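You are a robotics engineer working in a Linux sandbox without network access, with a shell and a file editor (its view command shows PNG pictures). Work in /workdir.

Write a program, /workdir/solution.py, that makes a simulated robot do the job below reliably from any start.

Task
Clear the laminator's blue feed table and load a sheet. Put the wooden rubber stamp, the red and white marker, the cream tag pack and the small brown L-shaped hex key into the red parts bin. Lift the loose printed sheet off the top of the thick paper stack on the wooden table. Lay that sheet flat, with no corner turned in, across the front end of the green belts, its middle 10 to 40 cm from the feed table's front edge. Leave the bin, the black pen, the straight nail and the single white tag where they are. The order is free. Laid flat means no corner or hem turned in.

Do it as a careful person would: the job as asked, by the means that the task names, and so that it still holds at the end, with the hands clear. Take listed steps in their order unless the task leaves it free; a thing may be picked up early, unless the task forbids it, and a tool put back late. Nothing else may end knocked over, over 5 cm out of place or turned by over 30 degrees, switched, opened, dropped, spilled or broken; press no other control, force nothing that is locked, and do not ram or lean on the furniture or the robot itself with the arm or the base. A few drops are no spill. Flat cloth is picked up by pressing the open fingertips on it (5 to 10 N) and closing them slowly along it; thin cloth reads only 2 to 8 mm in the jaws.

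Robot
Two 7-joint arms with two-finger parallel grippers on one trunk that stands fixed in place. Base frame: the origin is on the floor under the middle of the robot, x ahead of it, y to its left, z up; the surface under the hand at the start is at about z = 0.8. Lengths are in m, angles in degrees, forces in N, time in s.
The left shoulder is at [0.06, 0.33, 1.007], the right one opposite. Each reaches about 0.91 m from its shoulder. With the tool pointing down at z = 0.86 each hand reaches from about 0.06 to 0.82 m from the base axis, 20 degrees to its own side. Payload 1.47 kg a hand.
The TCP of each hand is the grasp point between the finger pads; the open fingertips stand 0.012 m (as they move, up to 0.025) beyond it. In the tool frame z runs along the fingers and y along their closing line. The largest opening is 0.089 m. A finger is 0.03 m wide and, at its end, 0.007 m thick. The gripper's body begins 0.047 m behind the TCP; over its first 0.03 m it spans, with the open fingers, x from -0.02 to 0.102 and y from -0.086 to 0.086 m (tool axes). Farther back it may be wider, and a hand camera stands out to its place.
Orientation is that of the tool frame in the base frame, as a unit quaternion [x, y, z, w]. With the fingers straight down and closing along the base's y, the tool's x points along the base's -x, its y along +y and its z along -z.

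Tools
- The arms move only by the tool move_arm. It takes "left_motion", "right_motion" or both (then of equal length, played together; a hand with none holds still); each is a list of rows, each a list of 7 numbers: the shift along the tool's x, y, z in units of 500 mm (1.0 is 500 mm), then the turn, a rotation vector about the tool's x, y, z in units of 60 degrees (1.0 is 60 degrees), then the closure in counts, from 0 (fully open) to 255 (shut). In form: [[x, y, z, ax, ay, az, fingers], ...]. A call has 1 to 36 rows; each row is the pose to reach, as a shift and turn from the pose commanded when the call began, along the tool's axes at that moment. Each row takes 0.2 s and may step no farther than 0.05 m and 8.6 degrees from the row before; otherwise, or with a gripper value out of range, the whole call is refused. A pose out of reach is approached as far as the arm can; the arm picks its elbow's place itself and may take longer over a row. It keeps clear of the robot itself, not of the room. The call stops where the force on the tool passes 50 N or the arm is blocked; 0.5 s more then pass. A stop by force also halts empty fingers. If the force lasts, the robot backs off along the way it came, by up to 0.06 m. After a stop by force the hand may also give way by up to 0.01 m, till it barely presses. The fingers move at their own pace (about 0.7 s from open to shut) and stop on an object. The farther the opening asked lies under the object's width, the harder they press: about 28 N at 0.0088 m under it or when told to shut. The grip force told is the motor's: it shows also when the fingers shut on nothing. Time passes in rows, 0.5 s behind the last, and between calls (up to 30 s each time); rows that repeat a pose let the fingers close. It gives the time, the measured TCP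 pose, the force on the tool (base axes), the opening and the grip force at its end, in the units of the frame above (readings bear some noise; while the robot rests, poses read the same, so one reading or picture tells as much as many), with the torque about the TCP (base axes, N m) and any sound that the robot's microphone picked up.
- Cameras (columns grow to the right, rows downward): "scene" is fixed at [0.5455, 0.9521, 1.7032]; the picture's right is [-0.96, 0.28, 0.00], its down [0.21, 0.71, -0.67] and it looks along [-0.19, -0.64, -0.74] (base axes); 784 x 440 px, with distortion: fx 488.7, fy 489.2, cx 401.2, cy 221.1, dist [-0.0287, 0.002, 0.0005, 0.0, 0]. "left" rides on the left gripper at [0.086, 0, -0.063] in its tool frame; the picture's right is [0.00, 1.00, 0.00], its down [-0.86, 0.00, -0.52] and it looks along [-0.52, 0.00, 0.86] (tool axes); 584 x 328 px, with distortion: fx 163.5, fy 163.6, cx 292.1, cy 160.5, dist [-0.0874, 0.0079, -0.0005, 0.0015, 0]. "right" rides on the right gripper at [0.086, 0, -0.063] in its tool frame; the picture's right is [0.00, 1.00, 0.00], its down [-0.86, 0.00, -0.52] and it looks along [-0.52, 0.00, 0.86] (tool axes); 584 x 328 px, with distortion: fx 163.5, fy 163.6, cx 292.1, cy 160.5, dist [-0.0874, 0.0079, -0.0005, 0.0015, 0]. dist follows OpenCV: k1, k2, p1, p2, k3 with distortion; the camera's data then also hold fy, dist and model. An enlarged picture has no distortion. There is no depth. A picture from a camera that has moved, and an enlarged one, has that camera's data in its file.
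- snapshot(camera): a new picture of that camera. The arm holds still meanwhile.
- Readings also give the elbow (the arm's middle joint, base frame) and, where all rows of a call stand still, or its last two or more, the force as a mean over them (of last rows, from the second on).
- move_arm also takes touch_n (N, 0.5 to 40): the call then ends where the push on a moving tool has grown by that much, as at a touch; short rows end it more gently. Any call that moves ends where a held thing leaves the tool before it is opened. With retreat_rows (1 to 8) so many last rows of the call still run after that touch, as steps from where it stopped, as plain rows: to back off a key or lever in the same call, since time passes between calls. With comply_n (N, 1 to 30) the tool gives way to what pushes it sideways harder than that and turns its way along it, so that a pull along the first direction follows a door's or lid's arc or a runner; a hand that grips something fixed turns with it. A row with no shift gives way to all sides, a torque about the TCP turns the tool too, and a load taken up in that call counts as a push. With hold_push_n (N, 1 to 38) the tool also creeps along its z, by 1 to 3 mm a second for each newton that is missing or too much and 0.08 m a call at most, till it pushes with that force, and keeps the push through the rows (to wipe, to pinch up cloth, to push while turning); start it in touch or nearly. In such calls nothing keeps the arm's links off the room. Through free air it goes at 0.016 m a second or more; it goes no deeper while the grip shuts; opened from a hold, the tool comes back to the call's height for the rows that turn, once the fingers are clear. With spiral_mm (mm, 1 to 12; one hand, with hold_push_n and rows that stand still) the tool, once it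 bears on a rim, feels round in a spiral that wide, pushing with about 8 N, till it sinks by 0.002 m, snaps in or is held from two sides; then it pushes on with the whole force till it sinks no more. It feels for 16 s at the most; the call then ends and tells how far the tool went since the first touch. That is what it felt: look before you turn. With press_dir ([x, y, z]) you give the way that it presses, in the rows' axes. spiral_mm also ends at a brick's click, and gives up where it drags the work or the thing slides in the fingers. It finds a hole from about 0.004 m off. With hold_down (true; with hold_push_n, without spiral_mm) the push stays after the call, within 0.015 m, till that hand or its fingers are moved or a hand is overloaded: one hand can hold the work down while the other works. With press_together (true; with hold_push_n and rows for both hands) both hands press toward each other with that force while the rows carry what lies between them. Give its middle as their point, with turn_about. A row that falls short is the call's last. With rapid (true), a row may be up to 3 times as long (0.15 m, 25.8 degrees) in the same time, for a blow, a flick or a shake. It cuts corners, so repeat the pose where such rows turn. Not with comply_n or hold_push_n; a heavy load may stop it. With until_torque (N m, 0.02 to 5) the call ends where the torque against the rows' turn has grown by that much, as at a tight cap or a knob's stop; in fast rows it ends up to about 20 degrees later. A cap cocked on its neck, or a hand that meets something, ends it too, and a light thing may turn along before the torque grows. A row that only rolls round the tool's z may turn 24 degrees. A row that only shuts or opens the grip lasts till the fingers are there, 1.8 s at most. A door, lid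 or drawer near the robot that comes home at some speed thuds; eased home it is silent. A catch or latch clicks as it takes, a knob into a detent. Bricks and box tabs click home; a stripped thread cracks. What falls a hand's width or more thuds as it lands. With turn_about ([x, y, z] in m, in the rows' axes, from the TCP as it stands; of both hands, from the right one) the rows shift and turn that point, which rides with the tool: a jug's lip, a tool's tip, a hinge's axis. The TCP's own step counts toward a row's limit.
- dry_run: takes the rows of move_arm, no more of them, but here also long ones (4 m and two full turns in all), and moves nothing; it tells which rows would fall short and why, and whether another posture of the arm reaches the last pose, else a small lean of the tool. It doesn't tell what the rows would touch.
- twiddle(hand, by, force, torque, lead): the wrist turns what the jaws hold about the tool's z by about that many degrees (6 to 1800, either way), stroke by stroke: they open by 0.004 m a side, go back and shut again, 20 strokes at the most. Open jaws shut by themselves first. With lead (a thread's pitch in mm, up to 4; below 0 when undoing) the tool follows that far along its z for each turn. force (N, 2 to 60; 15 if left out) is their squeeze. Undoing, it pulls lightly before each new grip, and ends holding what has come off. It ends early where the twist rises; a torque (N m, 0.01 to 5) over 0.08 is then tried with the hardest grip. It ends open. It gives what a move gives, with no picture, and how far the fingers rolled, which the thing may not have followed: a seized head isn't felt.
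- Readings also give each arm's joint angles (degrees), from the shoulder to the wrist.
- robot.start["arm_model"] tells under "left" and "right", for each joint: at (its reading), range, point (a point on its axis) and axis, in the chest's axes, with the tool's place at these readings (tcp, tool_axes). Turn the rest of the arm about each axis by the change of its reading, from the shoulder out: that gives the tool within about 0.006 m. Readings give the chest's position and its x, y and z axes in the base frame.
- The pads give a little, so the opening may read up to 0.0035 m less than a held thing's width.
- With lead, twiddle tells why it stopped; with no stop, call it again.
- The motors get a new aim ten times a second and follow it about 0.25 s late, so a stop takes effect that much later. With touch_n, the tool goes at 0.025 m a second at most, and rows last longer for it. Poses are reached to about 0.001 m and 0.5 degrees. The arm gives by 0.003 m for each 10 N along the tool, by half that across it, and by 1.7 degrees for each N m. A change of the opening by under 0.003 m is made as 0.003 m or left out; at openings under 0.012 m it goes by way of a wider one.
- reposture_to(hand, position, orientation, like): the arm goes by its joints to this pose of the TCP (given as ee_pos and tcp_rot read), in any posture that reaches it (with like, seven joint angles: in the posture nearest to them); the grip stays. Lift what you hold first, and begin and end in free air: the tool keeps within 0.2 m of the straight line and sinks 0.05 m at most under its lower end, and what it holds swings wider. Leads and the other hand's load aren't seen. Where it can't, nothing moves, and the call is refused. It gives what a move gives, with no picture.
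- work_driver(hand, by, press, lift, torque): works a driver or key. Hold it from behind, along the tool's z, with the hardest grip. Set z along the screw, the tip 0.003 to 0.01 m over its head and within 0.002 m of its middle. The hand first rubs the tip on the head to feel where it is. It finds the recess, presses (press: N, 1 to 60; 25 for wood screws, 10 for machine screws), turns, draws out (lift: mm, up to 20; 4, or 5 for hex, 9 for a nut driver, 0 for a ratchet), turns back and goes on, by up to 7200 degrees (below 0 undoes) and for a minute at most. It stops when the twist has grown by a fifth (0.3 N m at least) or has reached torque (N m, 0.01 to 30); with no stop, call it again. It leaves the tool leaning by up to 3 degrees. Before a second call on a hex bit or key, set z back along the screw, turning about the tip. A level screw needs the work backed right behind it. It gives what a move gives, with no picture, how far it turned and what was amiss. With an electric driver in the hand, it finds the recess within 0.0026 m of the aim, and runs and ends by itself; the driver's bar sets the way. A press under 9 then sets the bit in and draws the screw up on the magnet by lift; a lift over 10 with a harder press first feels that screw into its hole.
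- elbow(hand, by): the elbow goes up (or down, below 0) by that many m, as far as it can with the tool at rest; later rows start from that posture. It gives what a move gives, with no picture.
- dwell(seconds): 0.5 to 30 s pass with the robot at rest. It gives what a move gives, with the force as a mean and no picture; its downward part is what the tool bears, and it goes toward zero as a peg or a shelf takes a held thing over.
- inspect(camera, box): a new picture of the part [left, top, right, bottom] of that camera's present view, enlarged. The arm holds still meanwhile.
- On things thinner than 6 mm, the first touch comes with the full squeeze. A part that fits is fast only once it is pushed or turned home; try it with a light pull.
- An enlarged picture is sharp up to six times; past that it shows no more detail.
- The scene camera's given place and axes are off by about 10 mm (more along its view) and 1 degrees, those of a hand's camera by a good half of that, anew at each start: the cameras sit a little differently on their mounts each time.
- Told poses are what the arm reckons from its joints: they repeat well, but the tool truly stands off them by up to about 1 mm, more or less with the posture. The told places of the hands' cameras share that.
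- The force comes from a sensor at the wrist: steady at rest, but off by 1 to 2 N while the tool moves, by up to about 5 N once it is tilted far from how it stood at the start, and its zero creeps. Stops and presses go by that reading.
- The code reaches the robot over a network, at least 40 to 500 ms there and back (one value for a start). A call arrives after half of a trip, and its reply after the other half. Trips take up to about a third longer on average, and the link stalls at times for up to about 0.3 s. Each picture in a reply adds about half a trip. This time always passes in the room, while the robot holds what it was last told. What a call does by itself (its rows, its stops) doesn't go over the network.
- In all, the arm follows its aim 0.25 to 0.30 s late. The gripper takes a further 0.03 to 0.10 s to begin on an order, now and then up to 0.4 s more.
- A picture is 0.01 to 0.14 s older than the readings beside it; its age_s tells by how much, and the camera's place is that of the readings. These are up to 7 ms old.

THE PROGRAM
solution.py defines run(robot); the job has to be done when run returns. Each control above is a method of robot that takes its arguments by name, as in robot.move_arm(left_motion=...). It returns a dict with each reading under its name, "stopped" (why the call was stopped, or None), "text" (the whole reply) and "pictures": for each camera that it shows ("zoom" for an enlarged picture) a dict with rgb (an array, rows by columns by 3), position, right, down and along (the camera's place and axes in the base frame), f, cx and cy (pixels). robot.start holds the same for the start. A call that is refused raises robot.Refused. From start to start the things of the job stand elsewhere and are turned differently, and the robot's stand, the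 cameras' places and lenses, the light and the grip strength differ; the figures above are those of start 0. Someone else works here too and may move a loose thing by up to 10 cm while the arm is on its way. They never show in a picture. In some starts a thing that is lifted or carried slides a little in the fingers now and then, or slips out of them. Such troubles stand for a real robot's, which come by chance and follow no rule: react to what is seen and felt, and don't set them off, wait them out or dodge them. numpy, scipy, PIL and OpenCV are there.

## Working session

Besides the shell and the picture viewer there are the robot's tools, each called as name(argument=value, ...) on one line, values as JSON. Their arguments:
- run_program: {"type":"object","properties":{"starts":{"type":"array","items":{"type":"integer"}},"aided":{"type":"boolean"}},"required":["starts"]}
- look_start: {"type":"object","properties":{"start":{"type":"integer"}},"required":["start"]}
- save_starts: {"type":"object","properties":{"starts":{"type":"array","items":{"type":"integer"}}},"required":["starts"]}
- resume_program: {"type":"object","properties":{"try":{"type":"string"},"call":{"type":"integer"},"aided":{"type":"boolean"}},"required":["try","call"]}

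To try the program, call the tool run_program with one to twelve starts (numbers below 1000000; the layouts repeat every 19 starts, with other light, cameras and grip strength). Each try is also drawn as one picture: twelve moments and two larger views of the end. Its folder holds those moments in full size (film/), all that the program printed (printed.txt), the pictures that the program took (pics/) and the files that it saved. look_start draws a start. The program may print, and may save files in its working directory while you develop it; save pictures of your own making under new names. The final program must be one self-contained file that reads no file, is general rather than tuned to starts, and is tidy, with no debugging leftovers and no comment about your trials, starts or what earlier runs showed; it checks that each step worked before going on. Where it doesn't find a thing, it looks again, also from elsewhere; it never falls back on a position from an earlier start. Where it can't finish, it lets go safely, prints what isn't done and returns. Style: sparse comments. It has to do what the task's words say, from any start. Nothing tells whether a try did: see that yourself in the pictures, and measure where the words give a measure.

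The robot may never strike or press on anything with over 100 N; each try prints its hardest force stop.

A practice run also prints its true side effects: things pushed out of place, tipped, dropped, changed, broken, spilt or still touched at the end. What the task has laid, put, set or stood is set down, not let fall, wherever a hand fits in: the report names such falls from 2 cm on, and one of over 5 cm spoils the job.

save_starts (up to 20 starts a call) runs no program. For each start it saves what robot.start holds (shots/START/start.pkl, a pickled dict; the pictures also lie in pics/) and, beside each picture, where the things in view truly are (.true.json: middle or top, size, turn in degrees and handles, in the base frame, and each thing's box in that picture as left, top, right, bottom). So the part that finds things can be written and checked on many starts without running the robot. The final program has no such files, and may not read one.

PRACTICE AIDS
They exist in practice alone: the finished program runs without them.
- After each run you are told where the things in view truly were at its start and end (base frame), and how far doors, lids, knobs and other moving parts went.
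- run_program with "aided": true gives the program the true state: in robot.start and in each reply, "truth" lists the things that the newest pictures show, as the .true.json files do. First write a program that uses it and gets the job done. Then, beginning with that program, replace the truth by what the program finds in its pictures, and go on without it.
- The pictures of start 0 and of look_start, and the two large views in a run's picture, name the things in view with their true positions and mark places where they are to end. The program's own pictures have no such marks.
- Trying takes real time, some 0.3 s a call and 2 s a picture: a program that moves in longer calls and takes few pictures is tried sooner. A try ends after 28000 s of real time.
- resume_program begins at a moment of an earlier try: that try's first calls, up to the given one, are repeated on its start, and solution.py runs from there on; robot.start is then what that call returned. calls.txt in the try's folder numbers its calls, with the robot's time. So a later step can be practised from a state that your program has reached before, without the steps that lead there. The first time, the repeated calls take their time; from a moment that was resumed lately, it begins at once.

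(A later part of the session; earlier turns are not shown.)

```bash
cd /workdir && cat src/e_plan.py src/f_job.py
```

```text
# ---------------------------------------------------------------- planning

AJAR = 0.008
BIN_FLOOR, BIN_RIM = TABLE + 0.004, TABLE + 0.126
BIN_WALLS = [((s * inner, s * 0.4), (-0.118, 0.4), top) for s in (-1, 1) for inner, top in ((0.068, 0.04), (0.07, 0.126))]
BIN_WALLS += [((s * 0.062, s * 0.4), (-0.118, -0.11), 0.126) for s in (-1, 1)]
BIN_WALLS += [((-0.4, 0.4), (0.099, 0.4), 0.126), ((-0.4, 0.4), (-0.4, -0.108), 0.065)]


def clearance(points, obstacles, most=0.05):
    """Least distance of each set of points from boxes that stand on the table, given as (bulk, pose)."""
    least = np.full(len(points), most, np.float32)
    x, y, z = np.ascontiguousarray(np.moveaxis(points, -1, 0), np.float32)
    for bulk, pose in obstacles:
        px, py, pz, c, s = np.float32([*pose[:3], np.cos(np.radians(pose[3])), np.sin(np.radians(pose[3]))])
        u, v = (x - px) * c + (y - py) * s, (y - py) * c - (x - px) * s
        for xs, ys, top in bulk:
            du, dv = (abs(w - (a + b) / 2) - abs(b - a) / 2 for w, (a, b) in ((u, xs), (v, ys)))
            least = np.minimum(least, np.maximum(np.maximum(du, dv), z - (pz + top)).min(1))
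    return least


def reach_left(p, R, side="left"):
    """What is left of the arm's reach and of the wrist's roll at tool poses, the lesser, as a length."""
    along = R[..., 2]
    wrist = p - 0.247 * along - SHOULDER[side]
    ahead = (wrist * along).sum(-1)
    stretch = np.hypot(ahead, np.linalg.norm(wrist - ahead[..., None] * along, axis=-1) - 0.076)
    roll = abs(wrap(heading(R[..., 0]) - heading(p - SHOULDER[side])))
    return np.minimum(0.646 - stretch, (150 - roll) * 0.001)


def carry(points, p, R):
    return p[:, None] + points @ R.transpose(0, 2, 1)


@dataclass
class Grip:
    """The opening on a thing and before it is taken, and the TCP and tool axes in the thing's frame."""
    width: float
    gape: float
    point: np.ndarray = None
    axes: np.ndarray = None

    def on(self, pose):
        return placed(self.point, pose), turn("Z", pose[3]) @ self.axes

    def room(self, pose, obstacles):
        p, R = self.on(pose)
        return clearance(carry(np.vstack(hand_parts(self.gape)), p[None], R[None]), obstacles)[0]


@dataclass
class Plan:
    """How a thing is gripped, and where the hand lets it go in the bin."""
    shape: Shape
    grip: Grip
    room: float                     # round the hand as it takes the thing
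    release: tuple
    lift: float                     # height above the release at which all is clear of the rim
    drop: float                     # height of the release above the floor
    rest: np.ndarray                # the thing's pose in the bin


def grips(shape, spin, pitch, along):
    width, height = shape.grip
    R = facing(spin if shape.round else 180 * np.round(spin / 180), pitch)
    room = height - 0.0015 - 0.016 * abs(np.sin(np.radians(pitch)))
    depth = np.minimum(0.012, room / np.cos(np.radians(pitch)))
    return np.c_[along, 0 * along, height + 0 * along] + R[..., 2] * (depth - fingertip(width))[:, None], R


def key_grip(pose, around):
    """Of the grips over the key's bend that the hand has room for, the one most nearly square to the long leg."""
    options = []
    for spin in range(-180, 180, 10):
        R = facing(spin)
        along, across = (KEY.foot(0.002) @ R[:, :2]).T
        span = across[abs(along) < 0.02]
        point = R[:, 1] * (span.min() + span.max()) / 2 + (fingertip(KEY.grip[0]) + 0.0015) * UP
        grip = Grip(np.ptp(span) - 0.002, np.ptp(span) + 0.016, point, R)
        p, R = grip.on(pose)
        room = min(grip.room(pose, around), reach_left(p, R), reach_left(p + 0.14 * UP, R), 0.006)
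        options.append((room - 0.00003 * abs(wrap(spin, 180)) - 0.000003 * abs(wrap(pose[3] + spin + 20)), grip))
    return max(options, key=lambda option: option[0])[1]


def plan_transfer(shape, pose, around, bin_pose, stored, grip, seed):
    """Searches place and, if it is open, grip together for the most room round the hand and the least fall."""
    parts, foot = hand_parts(grip.gape), shape.foot()
    open_hand, pads, loose_hand = np.vstack(parts), len(parts[0]) * 2, np.vstack(hand_parts(grip.width + AJAR))
    inside = [(other.bulk, at) for other, at in stored if other is not KEY]
    walls = [(BIN_WALLS, bin_pose)]
    wanted_y = {KEY: 0.06, MARKER: 0.06, PACK: -0.01, PACK_ON_SIDE: -0.01}.get(shape, -0.07)

    def judge(a):
        x, y, yaw, tilt, roll, drop = a[3:]
        n = len(x)
        q, S = grips(shape, *a[:3]) if grip.point is None else (np.tile(grip.point, (n, 1)), np.tile(grip.axes, (n, 1, 1)))
        p, R = placed(q, pose), turn("Z", pose[3]) @ S
        hand = carry(open_hand, p, R)
        picking = np.min([clearance(hand, around), hand[:, pads:, 2].min(1) - pose[2] - 0.004,
                          reach_left(p, R) + 0.003, reach_left(p + 0.14 * UP, R) + 0.003], 0)
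        lying = turn("ZYX", yaw, tilt, roll)
        spot = placed(np.c_[x, y, np.full(n, BIN_FLOOR - TABLE)], bin_pose)
        p, R = spot + (lying @ q[..., None])[..., 0], lying @ S
        hand, thing = carry(loose_hand, p, R), carry(foot, spot, lying)
        raised = drop + BIN_FLOOR - np.minimum(hand[..., 2].min(1), thing[..., 2].min(1))
        p, hand, thing = p + raised[:, None] * UP, hand + raised[:, None, None] * UP, thing + raised[:, None, None] * UP
        lift = BIN_RIM + 0.02 - BIN_FLOOR - drop
        margins = np.array([picking - 0.003, clearance(hand, walls + inside), clearance(thing, walls) - 0.004,
                            np.minimum(reach_left(p, R), reach_left(p + lift[:, None] * UP, R)),
                            clearance(thing, inside) + 0.004])
        squeeze = -margins / 0.004
        cost = (np.exp(squeeze.clip(max=1)) + 3 * (squeeze - 1).clip(0)).sum(0)
        cost += (raised / 0.03) ** 2 + (raised - 0.014).clip(0) * 40 + 1.2 * abs(y - wanted_y)
        cost += (a[1] / 110) ** 2 + 3 * abs(a[2]) + (shape.bulk[-1][2] / 0.078) ** 2 * (tilt ** 2 + roll ** 2) / 100
        plan_transfer.margins = margins[:, 0]  #dbg
        return cost, (q, S, picking, p, R, lift, np.c_[spot[:, :2], np.full(n, BIN_FLOOR), yaw])

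    bounds = [(-269, 269), shape.pitch, shape.along, (-0.05, 0.05), (-0.09, 0.08), (-200, 200), (-35, 35), (-14, 14), (0, 0.04)]
    best = min((differential_evolution(lambda a: judge(a)[0], bounds, strategy="randtobest1bin", popsize=22, maxiter=100,
                                       tol=0.005, seed=3 * seed + k, polish=False, vectorized=True, updating="deferred")
                for k in range(3)), key=lambda found: found.fun).x
    q, S, room, p, R, lift, rest = (values[0] for values in judge(best[:, None])[1])
    print("plan", shape.name, np.round(best * [1, 1, 1e3, 1e3, 1e3, 1, 1, 1, 1e3]), np.round(plan_transfer.margins * 1000), round(heading(S[:, 0])), round(grip.gape, 3))  #dbg
    return Plan(shape, Grip(grip.width, grip.gape, q, S), room, (p, R), lift, best[-1], rest)


def plan_stroke(shape, pose, around, allowed):
    """Start, end and tool axes for the shut fingers to rake a thing into the open; or None."""
    foot, parts = placed(shape.foot(), pose), hand_parts(0)
    middle, lengths = (foot.min(0) + foot.max(0)) / 2, np.array([0.06, 0.09, 0.12, 0.16, 0.2, 0.24])
    leans = np.array([(0, 0), (12, 0), (-12, 0), (24, 0), (-24, 0), (36, 0), (0, 20), (0, -20), (0, 38), (0, -38)])
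    yaw, lean, aside = (a.ravel() for a in np.meshgrid(np.arange(0, 360, 15), range(len(leans)), (-0.008, 0, 0.008)))
    R = facing(yaw) @ turn("YX", *leans[lean].T)
    hand = carry(np.vstack(parts), np.zeros((len(R), 3)), R)
    height = hand[..., 2] - hand[..., 2].min(1, keepdims=True)
    blade = np.ma.masked_array(hand, np.repeat(height[..., None] > 0.8 * shape.bulk[0][2], 3, 2))
    options = []
    for ahead, across, _ in turn("Z", np.arange(0, 360, 15)).transpose(0, 2, 1):
        shifts = lengths[:, None] * ahead
        rooms = np.array([clearance(foot + k * shifts[:, None], around, 0.085) for k in np.linspace(0, 1, 7)])
        gains = (rooms[-1] - rooms[0] - 0.1 * lengths) * (rooms.min(0) > rooms[0] - 0.003) * allowed(middle + shifts + 0.05 * ahead)
        if gains.max() < 0.005:
            continue
        forward, sideways = (blade * ahead).sum(-1).max(1).data, (blade * across).sum(-1)
        left, right = sideways.max(1).data, sideways.min(1).data
        back = forward + ((middle - foot) @ ahead).max() + 0.005
        start = middle - back[:, None] * ahead + (aside - (left + right) / 2)[:, None] * across - hand[..., 2:].min(1) * UP
        stroke = shifts[gains.argmax()] + 0.005 * ahead
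        margin = np.min([clearance(hand + (start + k * stroke)[:, None], around) for k in np.linspace(0, 1, 4)]
                        + [clearance(hand + start[:, None], [(shape.bulk, pose)]) + 0.005,
                           height[:, 2 * len(parts[0]):].min(1) - 0.004,
                           reach_left(start, R), reach_left(start + 0.14 * UP, R), reach_left(start + stroke, R)], 0)
        worth = (gains.max() + 4 * margin.clip(max=0.007) + (left - right).clip(max=0.03) - 1.5 * abs(aside)
                 - 0.0003 * abs(leans[lean]).sum(1))
        options += [(worth[k], start[k], start[k] + stroke, R[k]) for k in np.flatnonzero(margin > 0)]
    return max(options, key=lambda option: option[0])[1:] if options else None


def fixtures(front, middle):
    """The side guide, its clamps, and the wooden table with the stack."""
    bulk = [((0.15, 0.62), (0.246, 0.28), 0.05), ((0.2, 0.5), (0.25, 0.45), 0.075), ((-0.1, 1.0), (0.33, 1.0), 0.26)]
    return bulk, np.array([front, middle, TABLE, 0.0])


# ---------------------------------------------------------------- the workplace

THINGS = {"hex key": [KEY], "marker": [MARKER], "tag pack": [PACK, PACK_ON_SIDE], "stamp": [STAMP, STAMP_ON_SIDE, STAMP_ON_END]}
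# Looks at the table, in its own frame: TCP, camera side, pitch, and the patches (x range, y range) to enlarge.
LOOKS = [((0.27, -0.06, 1.12), -90, 20, [((0.05, 0.49), (-0.36, -0.12)), ((0.05, 0.49), (-0.18, 0.06))]),
         ((0.27, 0.08, 1.12), 90, 20, [((0.05, 0.49), (0.02, 0.26))])]
MORE_LOOKS = [((0.14, 0.0, 1.12), 0, 25, [((0.16, 0.46), (-0.37, 0.05)), ((0.16, 0.46), (-0.05, 0.37))]),
              ((0.42, -0.2, 1.1), -50, 30, [((0.42, 0.8), (-0.37, -0.1))]),
              ((0.45, 0.12, 1.12), 40, 30, [((0.42, 0.8), (0.1, 0.37))])]
BIN_LOOK = ((0.42, 0.0, 1.06), -10, 35)


class Workplace:
    """The robot, and what it has found out about the feed table and the bin."""

    def __init__(self, robot):
        self.robot = robot
        self.left, self.right = Arm(robot, "left"), Arm(robot, "right")
        self.eye = Eye(self.left)
        self.front = self.middle = self.bin = None

    def at(self, x, y, z):
        return np.array([self.front + x, self.middle + y, z])

    def patch(self, x, y, z=(TABLE, TABLE + 0.02)):
        return block(x, y, z) + self.at(0, 0, 0)

    def rise(self, arm, height=1.0):
        if arm.p[2] < height:
            arm.move([*arm.p[:2], height])

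    def stand(self, spot, yaw, pitch):
        """Brings the left hand to a place to look from; empty fingers open on the way."""
        self.rise(self.left)
        if self.left.width:
            self.left.width = OPEN
        pose = self.at(*spot), facing(yaw, pitch)
        if not self.left.move(*pose) or (yaw == -90 and abs(self.left.read("joint angles")[2]) > 35):
            self.left.reposture(*pose, like=[20, -10, 0, 105, 0, 85, yaw])
        print("   stand", yaw, self.left.read("joint angles"), self.left.read("elbow"))  #dbg

    def let_go(self):
        """Sets down what the left hand may hold, opens it a little and lifts it."""
        arm = self.left
        if not arm.width and arm.read("opening") > 0.0008:
            arm.move([*arm.p[:2], TABLE + 0.025], touch_n=2)
        arm.grip(min(arm.read("opening") + 0.012, OPEN))
        self.rise(arm)

    def look(self, points=None, held=()):
        view = self.eye.look(points)
        view.hand += held
        return colours(view, self.eye.white)

    def find_table(self):
        pictures = self.robot.start["pictures"]
        found = rough_table(View(pictures["left"])) or rough_table(View(pictures["right"]))
        self.right.move([0.3, -0.5, 1.25])
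        self.left.reposture([0.42, 0.15, 1.24], facing(-90, 20), like=[30, -10, 0, 100, 0, 90, -50])
        for y, yaw in ((0.15, -90), (0.3, -90), (0.0, -90), (0.1, 90)):
            if found is None:
                self.left.move([0.35, y, 1.25], facing(yaw, 10))
                found = rough_table(self.eye.look())
        if found is None:
            raise Trouble("the feed table is not in sight")
        self.front, self.middle = found

        views = []
        for spot, yaw, pitch in (((0.25, 0.0, 0.99), -150, 0), LOOKS[0][:3], BIN_LOOK, ((0.15, -0.05, 1.25), 0, 20),
                                 ((0.25, -0.05, 0.98), 60, 10), LOOKS[1][:3]):
            self.stand(spot, yaw, pitch)
            views.append(self.eye.look())
        self.eye.white = table_white(views, *found)
        self.eye.mount, self.middle = calibrate(views, self.eye.white, *found)
        self.front = front_edge([views[1], views[-1]], self.front, self.middle)
        print("table", self.front, self.middle, self.eye.mount * 1000, self.eye.white)  #dbg
        self.bin = self.spot_bin([colours(view, self.eye.white) for view in views[1:4]])

    def spot_bin(self, views):
        found = find_shape(views, BIN, lambda pose: pose[0] > self.front + 0.2 and abs(pose[1] - self.middle) < 0.35)
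        if found is None:
            raise Trouble("the parts bin is not in sight")
        return found[0]

    def measure_bin(self, held=list):
        """Measures the bin's place anew and returns the picture; `held` gives the bulk of what the hand holds."""
        self.stand(*BIN_LOOK)
        view = self.look(BIN.boxes(self.bin + [0, 0, 0.015, 0])[0], held())
        view.votes["red"][view.classes["wood"] | view.classes["cream"] | view.cover(self.contents(), 0.02)] = 0
        pose = refine([view], BIN, self.bin, 0.004)[0]
        print("   bin", pose, likeness([view], BIN, pose))  #dbg
        self.bin = pose if likeness([view], BIN, pose) > 0.3 else self.spot_bin([self.look(None, held())])
        return view

    def contents(self):
        return [placed(block((-0.05, 0.05), (-0.08, 0.09), (0.0, 0.02)), self.bin)]
```

```bash
cd /workdir && cat src/g_clear.py
```

```text
# ---------------------------------------------------------------- clearing the table

class Clearing:
    """Moves the four loose things into the bin with the left hand."""

    def __init__(self, place):
        self.place, self.arm = place, place.left
        self.lying = {}             # shape and pose of what is on the table
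        self.stored = {}            # the same for what is in the bin, in the bin's frame
        self.set_down = set()       # what was let go in the bin, or shows there and nowhere else
        self.failed = []            # shape and pose of each pick that failed

    def on_table(self, points, wide=False):
        x, y = points[..., 0] - self.place.front, points[..., 1] - self.place.middle
        bin_x, bin_y = np.moveaxis(abs(points[..., :2] - self.place.bin[:2]), -1, 0)
        return (x > 0.02) & (y > -0.37) & (y < (0.37 if wide else 0.245)) & ((bin_x > 0.075) | (bin_y > 0.118))

    def on_plate(self, points):
        x, y = points[..., 0] - self.place.front, points[..., 1] - self.place.middle
        return self.on_table(points) & (x > 0.096) & (y < 0.238) & (y > -0.35)

    def in_bin(self, points):
        inside = abs((points[..., :2] - self.place.bin[:2]) @ turn("Z", self.place.bin[3])[:2, :2])
        return (inside[..., 0] < 0.066) & (inside[..., 1] < 0.106)

    def bin_contents(self, besides=None):
        return [(shape, pose + self.place.bin) for name, (shape, pose) in self.stored.items() if name != besides]

    def neighbours(self, name):
        return [(shape.bulk, pose) for other, (shape, pose) in self.lying.items() if other != name and shape is not KEY]

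    def obstacles(self, name):
        return self.neighbours(name) + [(BIN.bulk, self.place.bin), fixtures(self.place.front, self.place.middle)]

    def doubt(self, shape, pose):
        """Grows with every second pick that failed for this way of lying at this place."""
        return sum(other is shape and np.linalg.norm(at[:2] - pose[:2]) < 0.012 for other, at in self.failed) // 2

    def recognise(self, views, name, area, wide):
        """A thing's way of lying and its pose within an area (x0, y0, x1, y1), or None."""
        if name == "hex key":
            others = [box for other, (shape, pose) in self.lying.items() if other != name for box in shape.boxes(pose)]
            least = 0.75 if name in self.set_down else 0.3
            pose = find_key(views, area, others + BIN.boxes(self.place.bin), self.on_plate, TABLE, least)
            return None if pose is None else (KEY, pose)
        for view in views:
            view.votes["red"][view.cover(BIN.boxes(self.place.bin), 0.005)] = 0

        def allowed(pose):
            return self.on_table(pose, wide) and area[0] < pose[0] < area[2] and area[1] < pose[1] < area[3]

        found = [(shape, *match) for shape in THINGS[name] if (match := find_shape(views, shape, allowed))]
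        return min(found, key=lambda item: (self.doubt(*item[:2]), -item[2]))[:2] if found else None

    def survey(self):
        """Finds what lies on the table, and looks from more places for what should be there."""
        place, views = self.place, []
        area = [*place.at(0.02, -0.37, 0)[:2], *place.at(0.8, 0.37, 0)[:2]]
        for looks in (LOOKS[::-1] if self.arm.R[1, 0] > 0 else LOOKS, MORE_LOOKS):
            for spot, yaw, pitch, patches in looks:
                place.stand(spot, yaw, pitch)
                views += [place.look(place.patch(*patch)) for patch in patches]
            self.lying = {}
            for name in reversed(THINGS):
                found = self.recognise(views, name, area, looks is MORE_LOOKS)
                if found:
                    self.lying[name] = found
            print("survey", {name: (shape.name, pose) for name, (shape, pose) in self.lying.items()})  #dbg
            if all(name in self.lying or name in self.set_down for name in THINGS):
                break
        for name in set(self.lying) - self.set_down:
            self.stored.pop(name, None)
        self.set_down = set(self.stored)

    def check_bin(self, name):
        """Looks into the bin and notes where the thing has come to rest, if it shows there."""
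        place, view = self.place, self.place.measure_bin()
        shape, noted = self.stored.get(name, (THINGS[name][0], np.array([0, 0, BIN_FLOOR - TABLE, 0])))
        noted = noted + place.bin
        others = [box for other, pose in self.bin_contents(name) if other is not KEY for box in other.boxes(pose)]
        if shape is KEY:
            pose = find_key([view], np.r_[place.bin[:2] - 0.13, place.bin[:2] + 0.13], others, self.in_bin, BIN_FLOOR, 0.5)
        elif shape is MARKER:
            barrel = view.cover(place.contents(), 0.02) & ~view.cover(others, 0.0) & (view.votes["white"] > 0)
            pose = patch_pose(view, barrel, BIN_FLOOR, 0.009)
            if pose is not None:
                pose[3] = noted[3] + wrap(pose[3] - noted[3], 180)
                pose[:3] = placed(np.array([0.02, 0, 0]), pose)
        else:
            shown = view.cover(place.contents(), 0.08) & (view.votes[next(iter(shape.parts))] > 0)
            pose = patch_pose(view, shown, noted[2], shape.anchor[2])
        print("   in bin", name, pose, noted)  #dbg
        if pose is not None and self.in_bin(pose):
            self.stored[name] = shape, pose - place.bin

    def plan(self, name, seed, grip=None, blocked=()):
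        (shape, pose), around = self.lying[name], self.obstacles(name)
        if grip or shape is KEY:
            options = [grip or key_grip(pose, around)]
        else:
            options = [Grip(shape.grip[0], shape.grip[0] + spare) for spare in (0.018, 0.011)]
        for grip in options:
            plan = plan_transfer(shape, pose, around, self.place.bin, self.bin_contents(name) + list(blocked), grip, seed)
            if plan.room > 0.004:
                break
        return plan

    def choose(self, tries):
        """The first thing that no other one hems in; those that failed often come last."""
        plans = {}
        for name in sorted((name for name in THINGS if name in self.lying and tries[name] < 9), key=lambda name: tries[name] // 3):
            plans[name] = plan = self.plan(name, tries[name])
            if plan.room > -0.004 and plan.grip.room(self.lying[name][1], self.neighbours(name)) > 0.004:
                return name, plan
        return max(plans.items(), key=lambda item: item[1].room, default=(None, None))

    def check_hold(self, name, plan, complaint="slipped out"):
        least = 0.001 if plan.shape is KEY else plan.grip.width - 0.006
        if not least < self.arm.read("opening") < plan.grip.width + 0.006:
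            raise Trouble(f"the {name} {complaint}")

    def held(self, plan):
        axes = self.arm.R @ plan.grip.axes.T
        return [(box - plan.grip.point) @ axes.T + self.arm.p for box in plan.shape.boxes(np.zeros(4))]

    def hover(self, name, plan):
        if plan.room < -0.006:
            raise Trouble(f"there is no room for the hand round the {name}")
        p, R = plan.grip.on(self.lying[name][1])
        self.place.rise(self.arm)
        self.arm.width = plan.grip.gape
        if not self.arm.follow([([*p[:2], max(p[2] + 0.1, 0.985)], R), (p + 0.07 * UP, R)]):
            raise Trouble(f"cannot get over the {name}")

    def aim(self, name, plan):
        """Brings the hand over a thing and measures it from close by; returns a plan that suits how it lies."""
        self.hover(name, plan)
        for seed in (1, 2):
            shape, pose = self.lying[name]
            view = self.place.look(np.vstack(shape.boxes(pose))[:, None] + block((-0.02, 0.02), (-0.02, 0.02), (0,)))
            found = self.recognise([view], name, np.r_[pose[:2] - 0.075, pose[:2] + 0.075], True)
            print("close", name, found and (found[1] - pose) * [1000, 1000, 1000, 1], found and found[0] is not shape and found[0].name or "")  #dbg
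            if not found:
                raise Trouble(f"the {name} is no longer where it lay")
            self.set_down.discard(name)
            self.stored.pop(name, None)
            twist = 0 if shape.round else wrap(found[1][3] - pose[3], 180 if name == "tag pack" else 360)
            if found[0] is shape and np.linalg.norm(found[1][:2] - pose[:2]) < 0.012 and abs(twist) < 12:
                self.lying[name] = shape, np.r_[found[1][:3], pose[3] + twist]
                break
            self.lying[name] = found
            plan = self.plan(name, seed)
            if plan.grip.room(self.lying[name][1], self.neighbours(name)) < 0.002:
                raise Trouble(f"the {name} lies too close to something else")
            self.hover(name, plan)
        return plan

    def pick(self, name, plan):
        arm, thin = self.arm, plan.shape is KEY
        p, R = plan.grip.on(self.lying[name][1])
        arm.move(p + 0.05 * UP, R, touch_n=6)
        if not arm.reply["stopped"] and arm.move(p + 0.004 * UP, touch_n=6):
            arm.move(p - (0.014 if thin else 0) * UP, step=0.001, touch_n=3)
        print("   down", arm.p - p, arm.read("wrist_force"))  #dbg
        if arm.p[2] > p[2] + 0.004:
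            raise Trouble(f"the fingers met something beside the {name}")
        if thin:
            # The pads only reach so thin a thing while the fingertips bear on the table.
            arm.play([(arm.p, arm.R)] * 4, hold_push_n=7)
            for width in (*np.arange(plan.grip.gape - 0.01, 0.035, -0.01), 0.0):
                arm.grip(width, hold_push_n=7)
        else:
            if arm.reply["stopped"]:
                arm.move([*p[:2], arm.p[2] + 0.001], R)
            arm.grip(0.0)
        print("   gripped", arm.p - p, arm.read("opening"), arm.read("wrist_force"))  #dbg
        self.check_hold(name, plan, "was missed")
        arm.move(p + 0.02 * UP, R, step=0.01)
        self.check_hold(name, plan)
        arm.move(p + (BIN_RIM + 0.02 - TABLE) * UP, step=0.03)
        print("   lifted", arm.read("opening"), arm.read("joint angles"), arm.read("elbow"))  #dbg
        self.check_hold(name, plan)

    def rake(self, name):
        """Pushes a hemmed-in thing into the open with the shut fingers; False if no stroke gives it more room."""
        arm, (shape, pose) = self.arm, self.lying[name]
        stroke = plan_stroke(shape, pose, self.obstacles(name), self.on_plate)
        if stroke is None:
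            return False
        start, end, R = stroke
        self.place.rise(arm)
        arm.width = 0.0
        if arm.follow([([*start[:2], 0.985], R), (start + 0.09 * UP, R)]) and arm.move(start + 0.005 * UP, touch_n=5):
            arm.move(start - 0.008 * UP, step=0.001, touch_n=3)
        print("   rake", name, arm.p - start, start, end - start, R[:, 0], R[:, 2], arm.read("joint angles"))  #dbg
        if arm.p[2] < start[2] + 0.004:
            if shape is KEY:
                arm.move([*end[:2], arm.p[2]], R, step=0.005, hold_push_n=6, press_dir=(-R[2]).tolist())
            else:
                arm.move(arm.p + 0.003 * UP, R)
                arm.move([*end[:2], arm.p[2]], R, touch_n=8)
            print("   raked", arm.p - end, arm.read("wrist_force"))  #dbg
            arm.move(arm.p + 0.008 * (start - end) / np.linalg.norm(start - end) + 0.003 * UP, step=0.01)
        self.place.rise(arm)
        arm.width = OPEN
        return True

    def bin_is_there(self, plan):
        view = self.place.look(None, self.held(plan))
        view.votes["red"][view.cover(self.place.contents(), 0.02)] = 0
        print("   over bin", likeness([view], BIN, self.place.bin), self.arm.read("joint angles"), self.arm.read("elbow"))  #dbg
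        return likeness([view], BIN, self.place.bin) > 0.1

    def put(self, name, plan):
        arm, shape, blocked = self.arm, plan.shape, []
        for attempt in range(4):
            p, R = plan.release
            top = p + plan.lift * UP
            there = arm.follow([([*arm.p[:2], max(arm.p[2], top[2] + 0.005)], arm.R), (top + 0.005 * UP, R)], step=0.03)
            self.check_hold(name, plan)
            if there and self.bin_is_there(plan):
                if arm.move(p + 0.012 * UP, touch_n=5):
                    arm.move(p - plan.drop * UP, step=0.002, touch_n=3)
                print("   put", arm.p - p, arm.read("opening"), arm.read("wrist_force"))  #dbg
                self.check_hold(name, plan)
                if arm.p[2] < p[2] + 0.022:
                    arm.grip(max(arm.read("opening"), shape.grip[0]) + AJAR)
                    self.stored[name] = shape, plan.rest + [0, 0, max(arm.p[2] - p[2] + plan.drop, 0), 0] - self.place.bin
                    self.set_down.add(name)
                    arm.move(arm.p + 0.03 * UP, step=0.008)
                    arm.move(top + 0.02 * UP, R)
                    return
                blocked.append((shape, plan.rest))
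            self.place.measure_bin(lambda: self.held(plan))
            self.check_hold(name, plan)
            plan = self.plan(name, attempt + 1, plan.grip, blocked)
        p, R = plan.grip.on(self.lying[name][1])
        arm.follow([([*p[:2], 1.0], R), (p + 0.06 * UP, R)])
        raise Trouble(f"there is no way down into the bin for the {name}")

    def run(self):
        """Returns what is left undone."""
        tries, strokes = dict.fromkeys(THINGS, 0), dict.fromkeys(THINGS, 0)
        while True:
            self.survey()
            name, plan = self.choose(tries)
            if name is None:
                return [f"the {name} is not in the bin" for name in THINGS if name not in self.stored]
            hemmed_in = plan.room < 0.002 * tries[name] - 0.004
            if hemmed_in and strokes[name] < 2 + tries[name] and name not in self.set_down and self.rake(name):
                strokes[name] += 1
                continue
            tries[name] += 1
            try:
                plan = self.aim(name, plan)
                self.pick(name, plan)
                self.put(name, plan)
            except Trouble as trouble:
                print(f"Trying again: {trouble}.")
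                self.failed.append(self.lying[name])
                self.place.let_go()
            self.check_bin(name)
```

```bash
cd /workdir && cat src/d_sheet.py src/h_load.py src/z_run.py; cat dev/e13.py; cat dev/sm.sh dev/lg.sh; cat dev/ld3.py; ls runs | tail -30
```

```text
# ---------------------------------------------------------------- the sheet

WIDTH, LENGTH = 0.312, 0.457
SHEET = Shape("sheet", {"cream": [block((-0.218, 0.218), (-0.142, 0.142), (0.001,))]},
              [((-LENGTH / 2, LENGTH / 2), (-WIDTH / 2, WIDTH / 2), 0.001)])


def sheet_edge(view, front, middle):
    """Middle of the near edge of the sheet on the stack and the heading of its length, or None."""
    xs, ys, guess = front + np.arange(-0.15, 0.6, 0.002), middle + np.arange(0.2, 1.0, 0.002), TABLE + 0.24
    light = view.overhead(view.balanced[..., :2].mean(-1), xs, ys, guess)
    hidden = view.overhead(~view.hidden, xs, ys, guess) < 0.99
    paper = ndi.binary_fill_holes(ndi.binary_closing(light > 0.85 * np.percentile(light, 90), iterations=2))
    for pixels in blobs(ndi.binary_opening(paper, iterations=8), 24000)[:1]:
        corners = cv2.boxPoints(cv2.minAreaRect(pixels))[:, ::-1] * 0.002 + [xs[0], ys[0]]
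        near, far = corners[np.argsort(corners[:, 1])].reshape(2, 2, 2).mean(1)
        pose = np.r_[near, guess, heading(far - near)]
        half = np.linalg.norm(np.diff(corners[np.argsort(corners[:, 1])[:2]], axis=0)) / 2
        across, along = np.linspace(-0.8, 0.8, 30) * half, np.linspace(0.02, 0.2, 30)
        rims = [rim(view, placed(np.c_[u + 0 * v, v + 0 * u, 0 * u * v], pose), turn("Z", pose[3] + out)[:, 0])
                for u, v, out in ((0, across, 180), (along, half, 90), (along, -half, -90))]
        if min(map(len, rims)) < 8:
            return None
        end, left, right = rims
        angle = pose[3] - np.degrees(np.arctan(theilslopes(*((end - pose[:3]) @ turn("Z", pose[3]))[:, :2].T)[0]))
        end, left, right = (np.median(points @ turn("Z", angle), 0) for points in rims)
        scale = WIDTH / (left[1] - right[1])
        if 0.8 < scale < 1.25:
            return np.r_[view.p + scale * (turn("Z", angle) @ [end[0], (left[1] + right[1]) / 2, guess] - view.p), angle]
    return None


def rim(view, points, outward):
    """Where the light falls most steeply on the way out past each point."""
    shifts = np.arange(-0.025, 0.025, 0.0005)
    lines = points[:, None] + shifts[:, None] * outward
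    uv = view.project(lines).astype(np.float32)
    light, seen = (cv2.remap(image.astype(np.float32), uv[..., 0], uv[..., 1], cv2.INTER_LINEAR)
                   for image in (view.balanced[..., 1], ~view.hidden))
    steepest = ndi.gaussian_filter1d(light, 2, axis=1, order=1).argmin(1)
    return lines[np.arange(len(points)), steepest][seen.min(1) > 0.99]


# ---------------------------------------------------------------- loading the sheet

STACK_LOOKS = [((0.25, 0.3, 1.3), 0, 20), ((0.2, 0.4, 1.32), 0, 30), ((0.22, 0.42, 1.3), 50, 30)]
BELT_LOOKS = [((0.2, 0.0, 1.18), 0, 30), ((0.27, -0.06, 1.15), -90, 20)]
LAST_DIP = 62


def dipped(dip, yaw=0.0):
    """Tool axes for holding the sheet: the fingers point toward +y and dip below the level."""
    return turn("ZX", yaw, 90 - dip) @ facing(0)


class Loading:
    """Takes the sheet by the end that overhangs the stack and lays it on the belts with the left hand."""

    def __init__(self, place):
        self.place, self.arm = place, place.left

    def goal(self):
        """The sheet's place: well onto the belts, short of the bin, and where the hand still reaches its end."""
        place = self.place
        pose = np.r_[place.at(0.245, -0.008, TABLE), 90.0]
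        pose[0] = max(min(pose[0], BIN.boxes(place.bin)[0][:, 0].min() - WIDTH / 2 - 0.025), place.front + 0.13)
        while pose[0] > place.front + 0.17 and reach_left(*self.arc(pose)[-1]) < 0.008:
            pose[0] -= 0.005
        return pose

    def arc(self, goal):
        """Poses that tip the hanging sheet over its far edge till it lies; it stays nearly taut, so it cannot curl under."""
        poses = []
        for angle in (85, 75, 60, 45, 30, 15, 5):
            chord = (LENGTH - 0.002 - 0.014 * (1 - angle / 90)) * turn("X", -angle) @ [0, -1, 0]
            poses.append((goal[:3] + [0, LENGTH / 2, 0] + chord, dipped(np.clip(angle + 40, LAST_DIP, 80))))
        return poses

    def find_edge(self):
        for look in STACK_LOOKS:
            self.place.stand(*look)
            edge = sheet_edge(self.place.look(), self.place.front, self.place.middle)
            print("edge", edge)  #dbg
            if edge is not None:
                return edge
        raise Trouble("the sheet is not in sight on the stack")

    def check_hold(self, complaint="slipped out"):
        if not 0.0006 < self.arm.read("opening") < 0.005:
            raise Trouble(f"the sheet {complaint}")

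    def pinch(self, edge):
        arm, place, R = self.arm, self.place, dipped(0, edge[3] - 90)
        arm.width = 0.045
        arm.move(place.at(0.22, 0.1, 1.15), facing(0))
        arm.reposture(place.at(0.22, 0.15, 1.15), R, like=[20, 0, 0, 110, -70, 115, 40])
        if not arm.move(edge[:3] - 0.07 * R[:, 2], R):
            raise Trouble("cannot get to the sheet's edge")
        if not arm.move(edge[:3], touch_n=3):
            arm.move(arm.p - 0.006 * R[:, 2], R)
        arm.grip(0.0)
        print("   pinched", arm.p - edge[:3], arm.read("opening"), arm.read("wrist_force"))  #dbg
        self.check_hold("was missed")

    def lay(self, goal):
        arm, x = self.arm, goal[0] - self.place.front
        arm.move(arm.p + 0.04 * UP, step=0.012)
        self.check_hold()
        lift = [(self.place.at(x, y, z), dipped(dip)) for y, z, dip in ((0.32, 1.3, 0), (0.27, 1.45, 0), (0.17, 1.43, 0))]
        hang = [(self.place.at(x, y, z), dipped(dip)) for y, z, dip in ((0.15, 1.33, 25), (0.17, 1.275, 65))]
        for poses, step in ((lift, 0.025), (hang, 0.02), (self.arc(goal), 0.018)):
            arm.follow(poses, step)
            print("   sheet", arm.p - poses[-1][0], arm.read("opening"), arm.read("joint angles"))  #dbg
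            self.check_hold()
        if arm.p[2] > TABLE + 0.06:
            raise Trouble("the hand does not get down with the sheet")
        arm.grip(0.03)
        arm.move(arm.p + [0, -0.025, 0.01], dipped(80), step=0.006)
        arm.move([*arm.p[:2], 1.0], facing(0))

    def back_off(self):
        """Takes the hand away from the stack, or sets the sheet's edge down if it still holds it."""
        arm = self.arm
        if arm.R[2, 2] > -0.3 and arm.p[2] < 1.1:
            arm.grip(0.045)
            arm.move(arm.p - 0.08 * arm.R[:, 2])
            arm.move(self.place.at(0.22, 0.15, 1.15))
        else:
            self.place.let_go()
        arm.move(self.place.at(0.22, 0.1, 1.15), facing(0))

    def find_laid(self):
        """Pose of the sheet if it lies spread out on the feed table, or None."""
        place, views = self.place, []
        for look in BELT_LOOKS:
            place.stand(*look)
            views.append(place.look(place.patch((0.0, 0.5), (-0.37, 0.33))))
            found = find_shape(views, SHEET, lambda pose: pose[0] > place.front and abs(pose[1] - place.middle) < 0.3)
            print("laid", found, found and likeness(views, SHEET, found[0]))  #dbg
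            if found:
                return np.r_[found[0][:3], 90 + wrap(found[0][3] - 90, 180)]
        return None

    def lies_well(self, pose):
        corners = SHEET.boxes(pose)[0]
        return (0.12 < pose[0] - self.place.front < 0.36 and abs(pose[3] - 90) < 10 and abs(pose[1] - self.place.middle) < 0.06
                and corners[:, 1].max() < self.place.middle + 0.255)

    def slide(self, pose, goal):
        """Shifts the lying sheet with the open fingertips."""
        arm, twist = self.arm, goal[3] - pose[3]
        p, R = pose[:3] + fingertip(OPEN) * UP, facing(-twist / 2)
        arm.move(p + 0.12 * UP, R)
        arm.move(p - 0.006 * UP, touch_n=4)
        if arm.p[2] < p[2] + 0.01:
            arm.move([*goal[:2], arm.p[2]], turn("Z", twist) @ R, step=0.006, hold_push_n=6)
        self.place.rise(arm)

    def run(self):
        """Returns what is left undone."""
        pose = None
        for _ in range(6):
            if pose is not None:
                self.slide(pose, self.goal())
            else:
                edge = self.find_edge()
                try:
                    self.pinch(edge)
                    self.lay(self.goal())
                except Trouble as trouble:
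                    print(f"Trying again: {trouble}.")
                    self.back_off()
            pose = self.find_laid()
            if pose is not None and self.lies_well(pose):
                return []
        return ["the sheet does not lie flat across the belts"]


def run(robot):
    import sys; sys.stdout = open("log.txt", "w", 1); np.set_printoptions(precision=4, suppress=True, linewidth=200)  #dbg
    place = Workplace(robot)
    undone = ["the table is not cleared", "the sheet is not laid"]
    try:
        place.find_table()
        undone[:1] = Clearing(place).run()
        undone[-1:] = Loading(place).run()
    except (Trouble, robot.Refused) as trouble:
        print(f"Stopped: {trouble}.")
        place.let_go()
    place.rise(place.left, 1.1)
    print("Not done: " + "; ".join(undone) + "." if undone else "Done.")


def run(robot):
    import sys; sys.stdout = open("log.txt", "w", 1); np.set_printoptions(precision=4, suppress=True, linewidth=200)
    place = Workplace(robot)
    rng = np.random.default_rng(int(robot.start["pictures"]["left"]["rgb"].sum()))
    drops = dict.fromkeys(THINGS, 0)
    real = Clearing.put

    def put(self, name, plan):
        arm = self.arm
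        if drops[name] < 2:
            drops[name] += 1
            p, R = plan.release
            top = p + (plan.lift + 0.005) * UP
            arm.move([*arm.p[:2], max(arm.p[2], top[2])])
            poses = arm.steps((arm.p, arm.R), (top, R), 0.03)
            far = [k for k, (q, S) in enumerate(poses) if q[0] < place.bin[0] - 0.09] or [0]
            k = int(rng.integers(0, far[-1] + 1))
            q, S = poses[k]
            arm.play(poses[:k + 1])
            arm.move(q, S @ turn("XY", *rng.normal(0, 10, 2)))
            arm.grip(arm.read("opening") + 0.012)
            arm.grip(0.0)
            raise Trouble(f"DROPPED {name} at {q}")
        real(self, name, plan)
    Clearing.put = put
    try:
        place.find_table()
        undone = Clearing(place).run()
    except (Trouble, robot.Refused) as trouble:
        undone = [f"Stopped: {trouble}."]
    print("Not done: " + "; ".join(undone) + "." if undone else "Done.")
    place.stand((0.3, 0.0, 1.25), 0, 20)
    for cam in ("scene", "left"):
        for t in robot.snapshot(camera=cam).get("truth", []):
            if t["name"] in ("hex key", "marker pen", "rubber stamp", "outsize tag pack", "parts bin"): print("END", cam, t["name"], t["centre"])
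#!/bin/bash
# short summary of the logs of a run index
for d in /workdir/runs/$1_*; do echo "== $(basename $d)"; grep -E "Trying|Stopped|Not done|Done|short|Error|50 N|left the tool" $d/log.txt | cut -c1-${2:-170}; done
#!/bin/bash
grep -v "stand\|key qual\|  bin \[" /workdir/runs/$1/log.txt | sed "s/array(//g; s/  */ /g; s/('[a-z ]*', /(/g; s/0.801 *, //g; s/stopped in row [0-9]* (left hand): //; s/the force on the tool changed by as much as was asked; the c*/touch/" | cut -c1-${2:-230}
exec(open('/workdir/dev/ld.py').read())
import re
np.set_printoptions(precision=3)
def info(run):
    l=[x for x in open(f'/workdir/runs/{run}/log.txt') if x.startswith('table')][0]
    n=[float(x) for x in re.findall(r'-?\d+\.?\d*(?:e[-+]\d+)?',l)]
    return n[0],n[1],np.array(n[2:8])/1000,np.array(n[8:11],np.float32)
def pic(run,name):
    f,m,mount,white=info(run)
    d=json.load(open(f'/workdir/runs/{run}/pics/{name}.json')); d['rgb']=np.array(Image.open(f'/workdir/runs/{run}/pics/{name}.png').convert('RGB'))
    return colours(View(d,mount),white)
020_start121
020_start126
020_start127
020_start128
020_start131
021_start119
022_start119
023_start119
024_start119
025_start119
026_start122
026_start123
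026_start133
026_start134
026_start135
026_start137
026_start138
026_start140
026_start145
026_start146
026_start147
026_start150
027_start19
027_start20
027_start22
027_start26
027_start32
027_start33
027_start36
027_start39
```

```bash
cd /workdir && dev/sm.sh 027 150 | cut -c1-150 | head -150
```

```text
== 027_start19
Trying again: DROPPED hex key at [0.6035 0.185  0.98  ].
Trying again: DROPPED marker at [ 0.4603 -0.0086  0.9817].
Trying again: DROPPED marker at [0.6287 0.0702 0.9831].
Trying again: DROPPED tag pack at [ 0.5031 -0.0047  0.9947].
Trying again: DROPPED tag pack at [0.6311 0.0441 0.9887].
   stop left stopped in row 4 (left hand): the held thing left the tool; the commanded pose is now the  [0.5053, -0.1057, 0.8945] [-0.1, 0.1, -0.1] 0.
Trying again: the stamp slipped out.
Trying again: DROPPED stamp at [ 0.451  -0.053   0.9818].
   stop left stopped in row 5 (left hand): the held thing left the tool; the commanded pose is now the  [0.5722, 0.0823, 0.9513] [0.0, 0.0, 0.0] 0.0
Trying again: the stamp slipped out.
Trying again: DROPPED stamp at [0.5832 0.0647 1.0264].
Trying again: the hex key was missed.
   short [0.5347 0.048  0.8241] [0.534, 0.0479, 0.8471] [-22.0, 36.2, 68.0, 122.9, -90.0, 59.1, 24.5]
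Trying again: the fingers met something beside the hex key.
Trying again: the hex key was missed.
Trying again: the hex key was missed.
Trying again: DROPPED hex key at [0.5999 0.085  0.9813].
Trying again: the hex key was missed.
Trying again: the hex key was missed.
Trying again: the hex key was missed.
Not done: the hex key is not in the bin.
== 027_start20
Trying again: DROPPED hex key at [0.5865 0.3304 0.9801].
   stop left stopped in row 1 (left hand): the held thing left the tool; the commanded pose is now the  [0.5361, 0.3804, 0.8241] [0.5, 0.5, 1.0] 0.040
Trying again: DROPPED hex key at [0.621  0.3192 0.9853].
Trying again: DROPPED marker at [0.6105 0.142  0.9806].
Trying again: DROPPED marker at [0.6361 0.0575 0.9833].
Trying again: DROPPED tag pack at [0.5201 0.1849 0.9987].
Trying again: DROPPED tag pack at [0.6322 0.1598 0.9989].
Trying again: DROPPED stamp at [0.6049 0.2418 1.0266].
Done.
== 027_start22
Trying again: DROPPED hex key at [0.583  0.1268 0.98  ].
Trying again: DROPPED hex key at [0.622  0.1309 0.9807].
Trying again: DROPPED marker at [ 0.4568 -0.0115  0.9809].
Trying again: DROPPED marker at [0.5644 0.0354 0.981 ].
Trying again: DROPPED tag pack at [0.4152 0.1712 0.9902].
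Trying again: DROPPED tag pack at [0.5335 0.1605 0.991 ].
Trying again: DROPPED stamp at [0.5789 0.0679 1.0264].
Trying again: DROPPED stamp at [0.5813 0.0774 0.9832].
   stop left stopped in row 24 (left hand): the force on the tool passed its limit at 50 N (the reading [0.6035, 0.0495, 0.8268] [0.0, -0.3, 2.1] 0.0
   stop left stopped in row 6 (left hand): the force on the tool passed its limit at 50 N (the readings [0.6049, 0.1363, 0.8266] [-0.4, -0.8, 1.8] 0.0
   stop left stopped in row 6 (left hand): the force on the tool passed its limit at 50 N (the readings [0.6097, 0.1431, 0.8266] [-0.8, 0.0, 1.5] 0.0
   stop left stopped in row 24 (left hand): the force on the tool passed its limit at 50 N (the reading [0.606, 0.0508, 0.8267] [-1.6, -0.5, 3.2] 0.0
Trying again: there is no room for the hand round the hex key.
   stop left stopped in row 24 (left hand): the force on the tool passed its limit at 50 N (the reading [0.607, 0.0502, 0.8262] [-0.2, 1.5, 2.5] 0.0
Trying again: the fingers met something beside the hex key.
   stop left stopped in row 5 (left hand): the force on the tool passed its limit at 50 N (the readings [0.6076, 0.1462, 0.8267] [0.5, 0.3, 0.7] 0.0
Trying again: the fingers met something beside the hex key.
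Trying again: the hex key lies too close to something else.
   stop left stopped in row 12 (left hand): the force on the tool passed its limit at 50 N (the reading [0.606, -0.0762, 0.8267] [0.9, 0.6, 3.7] 0.0
Trying again: there is no room for the hand round the hex key.
   short [ 0.5573 -0.0774  0.8226] [0.5612, -0.0619, 0.8228] [30.7, 30.6, 12.6, 118.4, 34.0, -7.1, -130.1]
   short [ 0.5633 -0.0542  0.8258] [0.5613, -0.0618, 0.8227] [29.0, 30.7, 14.2, 118.6, 33.6, -7.2, -130.4]
Trying again: there is no room for the hand round the hex key.
   stop left stopped in row 6 (left hand): the force on the tool passed its limit at 50 N (the readings [0.6079, 0.1365, 0.8268] [0.1, 0.0, 0.5] 0.0
Trying again: there is no room for the hand round the hex key.
Not done: the hex key is not in the bin.
== 027_start26
Trying again: DROPPED hex key at [0.5766 0.0806 0.98  ].
Trying again: DROPPED hex key at [0.6294 0.0925 0.9827].
Trying again: DROPPED marker at [0.5025 0.1692 0.9816].
Trying again: DROPPED marker at [0.6022 0.2274 0.9813].
Trying again: DROPPED tag pack at [0.6154 0.1787 0.9998].
Trying again: the tag pack lies too close to something else.
Trying again: the tag pack lies too close to something else.
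Trying again: DROPPED stamp at [0.615  0.1219 1.0264].
Trying again: DROPPED stamp at [0.5446 0.0998 0.9825].
Trying again: the tag pack lies too close to something else.
Trying again: DROPPED tag pack at [0.638  0.1573 0.9913].
Trying again: there is no room for the hand round the hex key.
Trying again: there is no room for the hand round the hex key.
Trying again: there is no room for the hand round the hex key.
Trying again: there is no room for the hand round the hex key.
Trying again: there is no room for the hand round the hex key.
Trying again: there is no room for the hand round the hex key.
Trying again: there is no room for the hand round the hex key.
Trying again: there is no room for the hand round the stamp.
Trying again: there is no room for the hand round the stamp.
Trying again: there is no room for the hand round the stamp.
Trying again: there is no room for the hand round the stamp.
Trying again: there is no room for the hand round the stamp.
Trying again: there is no room for the hand round the stamp.
Trying again: there is no room for the hand round the stamp.
Not done: the hex key is not in the bin; the tag pack is not in the bin; the stamp is not in the bin.
== 027_start32
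Trying again: DROPPED hex key at [0.5471 0.0693 0.9953].
Trying again: DROPPED marker at [ 0.6443 -0.0294  0.9851].
Trying again: DROPPED marker at [ 0.6532 -0.0151  0.9854].
Trying again: DROPPED tag pack at [0.623  0.1018 0.9905].
Trying again: DROPPED tag pack at [0.6632 0.0998 0.9874].
Trying again: DROPPED stamp at [0.5389 0.1994 1.0265].
Trying again: there is no room for the hand round the stamp.
Trying again: there is no room for the hand round the stamp.
Trying again: there is no room for the hand round the stamp.
Trying again: there is no room for the hand round the stamp.
Trying again: DROPPED stamp at [0.4971 0.2586 1.0266].
   stop left stopped in row 4 (left hand): the force on the tool passed its limit at 50 N (the readings [0.6649, -0.137, 0.8235] [1.2, 0.8, 2.3] 0.0
   stop left stopped in row 6 (left hand): the force on the tool passed its limit at 50 N (the readings [0.6687, 0.0411, 0.825] [-0.7, -1.2, 2.3] 0.0
Trying again: there is no room for the hand round the hex key.
Trying again: there is no room for the hand round the hex key.
   short [ 0.6689 -0.1231  0.8234] [0.6697, -0.1122, 0.8224] [29.3, 47.8, 8.2, 88.4, 6.8, 7.4, -108.6]
   short [ 0.6697 -0.1042  0.8254] [0.6697, -0.1121, 0.8223] [28.7, 47.7, 8.9, 88.8, 6.8, 6.9, -108.8]
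Trying again: there is no room for the hand round the hex key.
   stop left stopped in row 5 (left hand): the force on the tool passed its limit at 50 N (the readings [0.6785, 0.0415, 0.8237] [-1.1, -0.8, 2.2] 0.0
Trying again: there is no room for the hand round the hex key.
   stop left stopped in row 36 (left hand): the force on the tool passed its limit at 50 N (the reading [0.6767, -0.1198, 0.8234] [-0.6, -1.0, 3.1] 0.
Trying again: there is no room for the hand round the hex key.
Trying again: there is no room for the hand round the hex key.
   stop left stopped in row 11 (left hand): the force on the tool passed its limit at 50 N (the reading [0.6782, -0.0154, 0.8235] [-0.2, -0.1, 0.9] 0.
Trying again: there is no room for the hand round the hex key.
   stop left stopped in row 35 (left hand): the force on the tool passed its limit at 50 N (the reading [0.6686, -0.1451, 0.8242] [-1.8, 0.1, 3.2] 0.0
Trying again: there is no room for the hand round the hex key.
Not done: the hex key is not in the bin.
== 027_start33
   stop left stopped in row 2 (left hand): the held thing left the tool; the commanded pose is now the  [0.4484, 0.3856, 0.8238] [-0.1, -0.2, 0.1] 0.0
Trying again: DROPPED hex key at [0.6291 0.242  0.984 ].
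Trying again: DROPPED marker at [0.5844 0.0603 0.9828].
Trying again: DROPPED marker at [0.6159 0.0966 0.9863].
Trying again: DROPPED tag pack at [0.5757 0.1848 0.9895].
Trying again: DROPPED tag pack at [0.6337 0.1732 0.9893].
Trying again: DROPPED stamp at [0.6299 0.1223 1.0264].
Trying again: DROPPED stamp at [0.5396 0.0894 1.0266].
   stop left stopped in row 20 (left hand): the force on the tool passed its limit at 50 N (the reading [0.5688, 0.1799, 0.8284] [-0.1, 0.5, -0.2] 0.0
   short [0.5205 0.1003 0.8287] [0.5166, 0.0935, 0.8258] [15.2, 16.5, 17.1, 124.7, -39.5, 36.1, 2.9]
   short [0.5382 0.2474 0.8286] [0.5344, 0.2542, 0.8256] [-28.8, 11.4, 34.2, 135.5, 24.1, 25.3, -166.7]
   stop left stopped in row 2 (left hand): the held thing left the tool; the commanded pose is now the  [0.5857, 0.2119, 0.8205] [-0.3, 0.3, 0.1] 0.06
   stop left stopped in row 1 (left hand): the held thing left the tool; the commanded pose is now the  [0.5958, 0.2119, 0.9819] [-0.4, 0.5, -0.3] 0.0
Trying again: DROPPED hex key at [0.596  0.2118 0.9836].
   short [0.6292 0.042  0.9021] [0.6229, 0.0505, 0.9895] [31.9, 60.8, 22.8, 23.2, -44.4, 114.0, 121.1]
Trying again: cannot get over the marker.
   short [0.6288 0.0422 0.9021] [0.6211, 0.0505, 0.9903] [31.2, 60.6, 25.1, 23.4, -45.7, 114.6, 122.0]
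Trying again: cannot get over the marker.
   short [0.6281 0.0418 0.9021] [0.6219, 0.0493, 0.991] [32.4, 62.3, 24.8, 20.2, -46.6, 115.4, 120.7]
Trying again: cannot get over the marker.
   short [0.708  0.2001 1.0194] [0.624, 0.0385, 0.9773] [43.7, 61.3, -26.4, 26.2, -4.3, 107.3, 112.3]
   short [0.624  0.0385 1.    ] [0.6233, 0.0391, 0.9807] [43.7, 61.2, -26.4, 25.8, -4.3, 107.7, 112.2]
Done.
== 027_start36
Trying again: DROPPED hex key at [0.6034 0.0776 0.9826].
Trying again: DROPPED hex key at [0.6024 0.0352 0.9818].
Trying again: DROPPED marker at [0.6332 0.0722 0.982 ].
Trying again: DROPPED marker at [ 0.6353 -0.0112  0.9762].
Trying again: DROPPED tag pack at [0.6579 0.2027 0.9937].
Trying again: DROPPED tag pack at [0.6765 0.1942 0.9904].
Trying again: DROPPED stamp at [0.6176 0.1199 1.0268].
   short [ 0.6383 -0.0819  0.8241] [0.6383, -0.0719, 0.8241] [23.9, 64.2, 27.3, 45.0, -25.8, 76.0, -121.4]
   short [ 0.6383 -0.0639  0.8271] [0.6382, -0.0715, 0.824] [22.7, 62.6, 27.8, 48.3, -25.6, 73.8, -121.0]
   short [ 0.6382 -0.0715  1.    ] [0.6364, -0.0722, 0.9307] [30.2, 66.6, 25.9, 20.9, -23.6, 94.1, -125.7]
```

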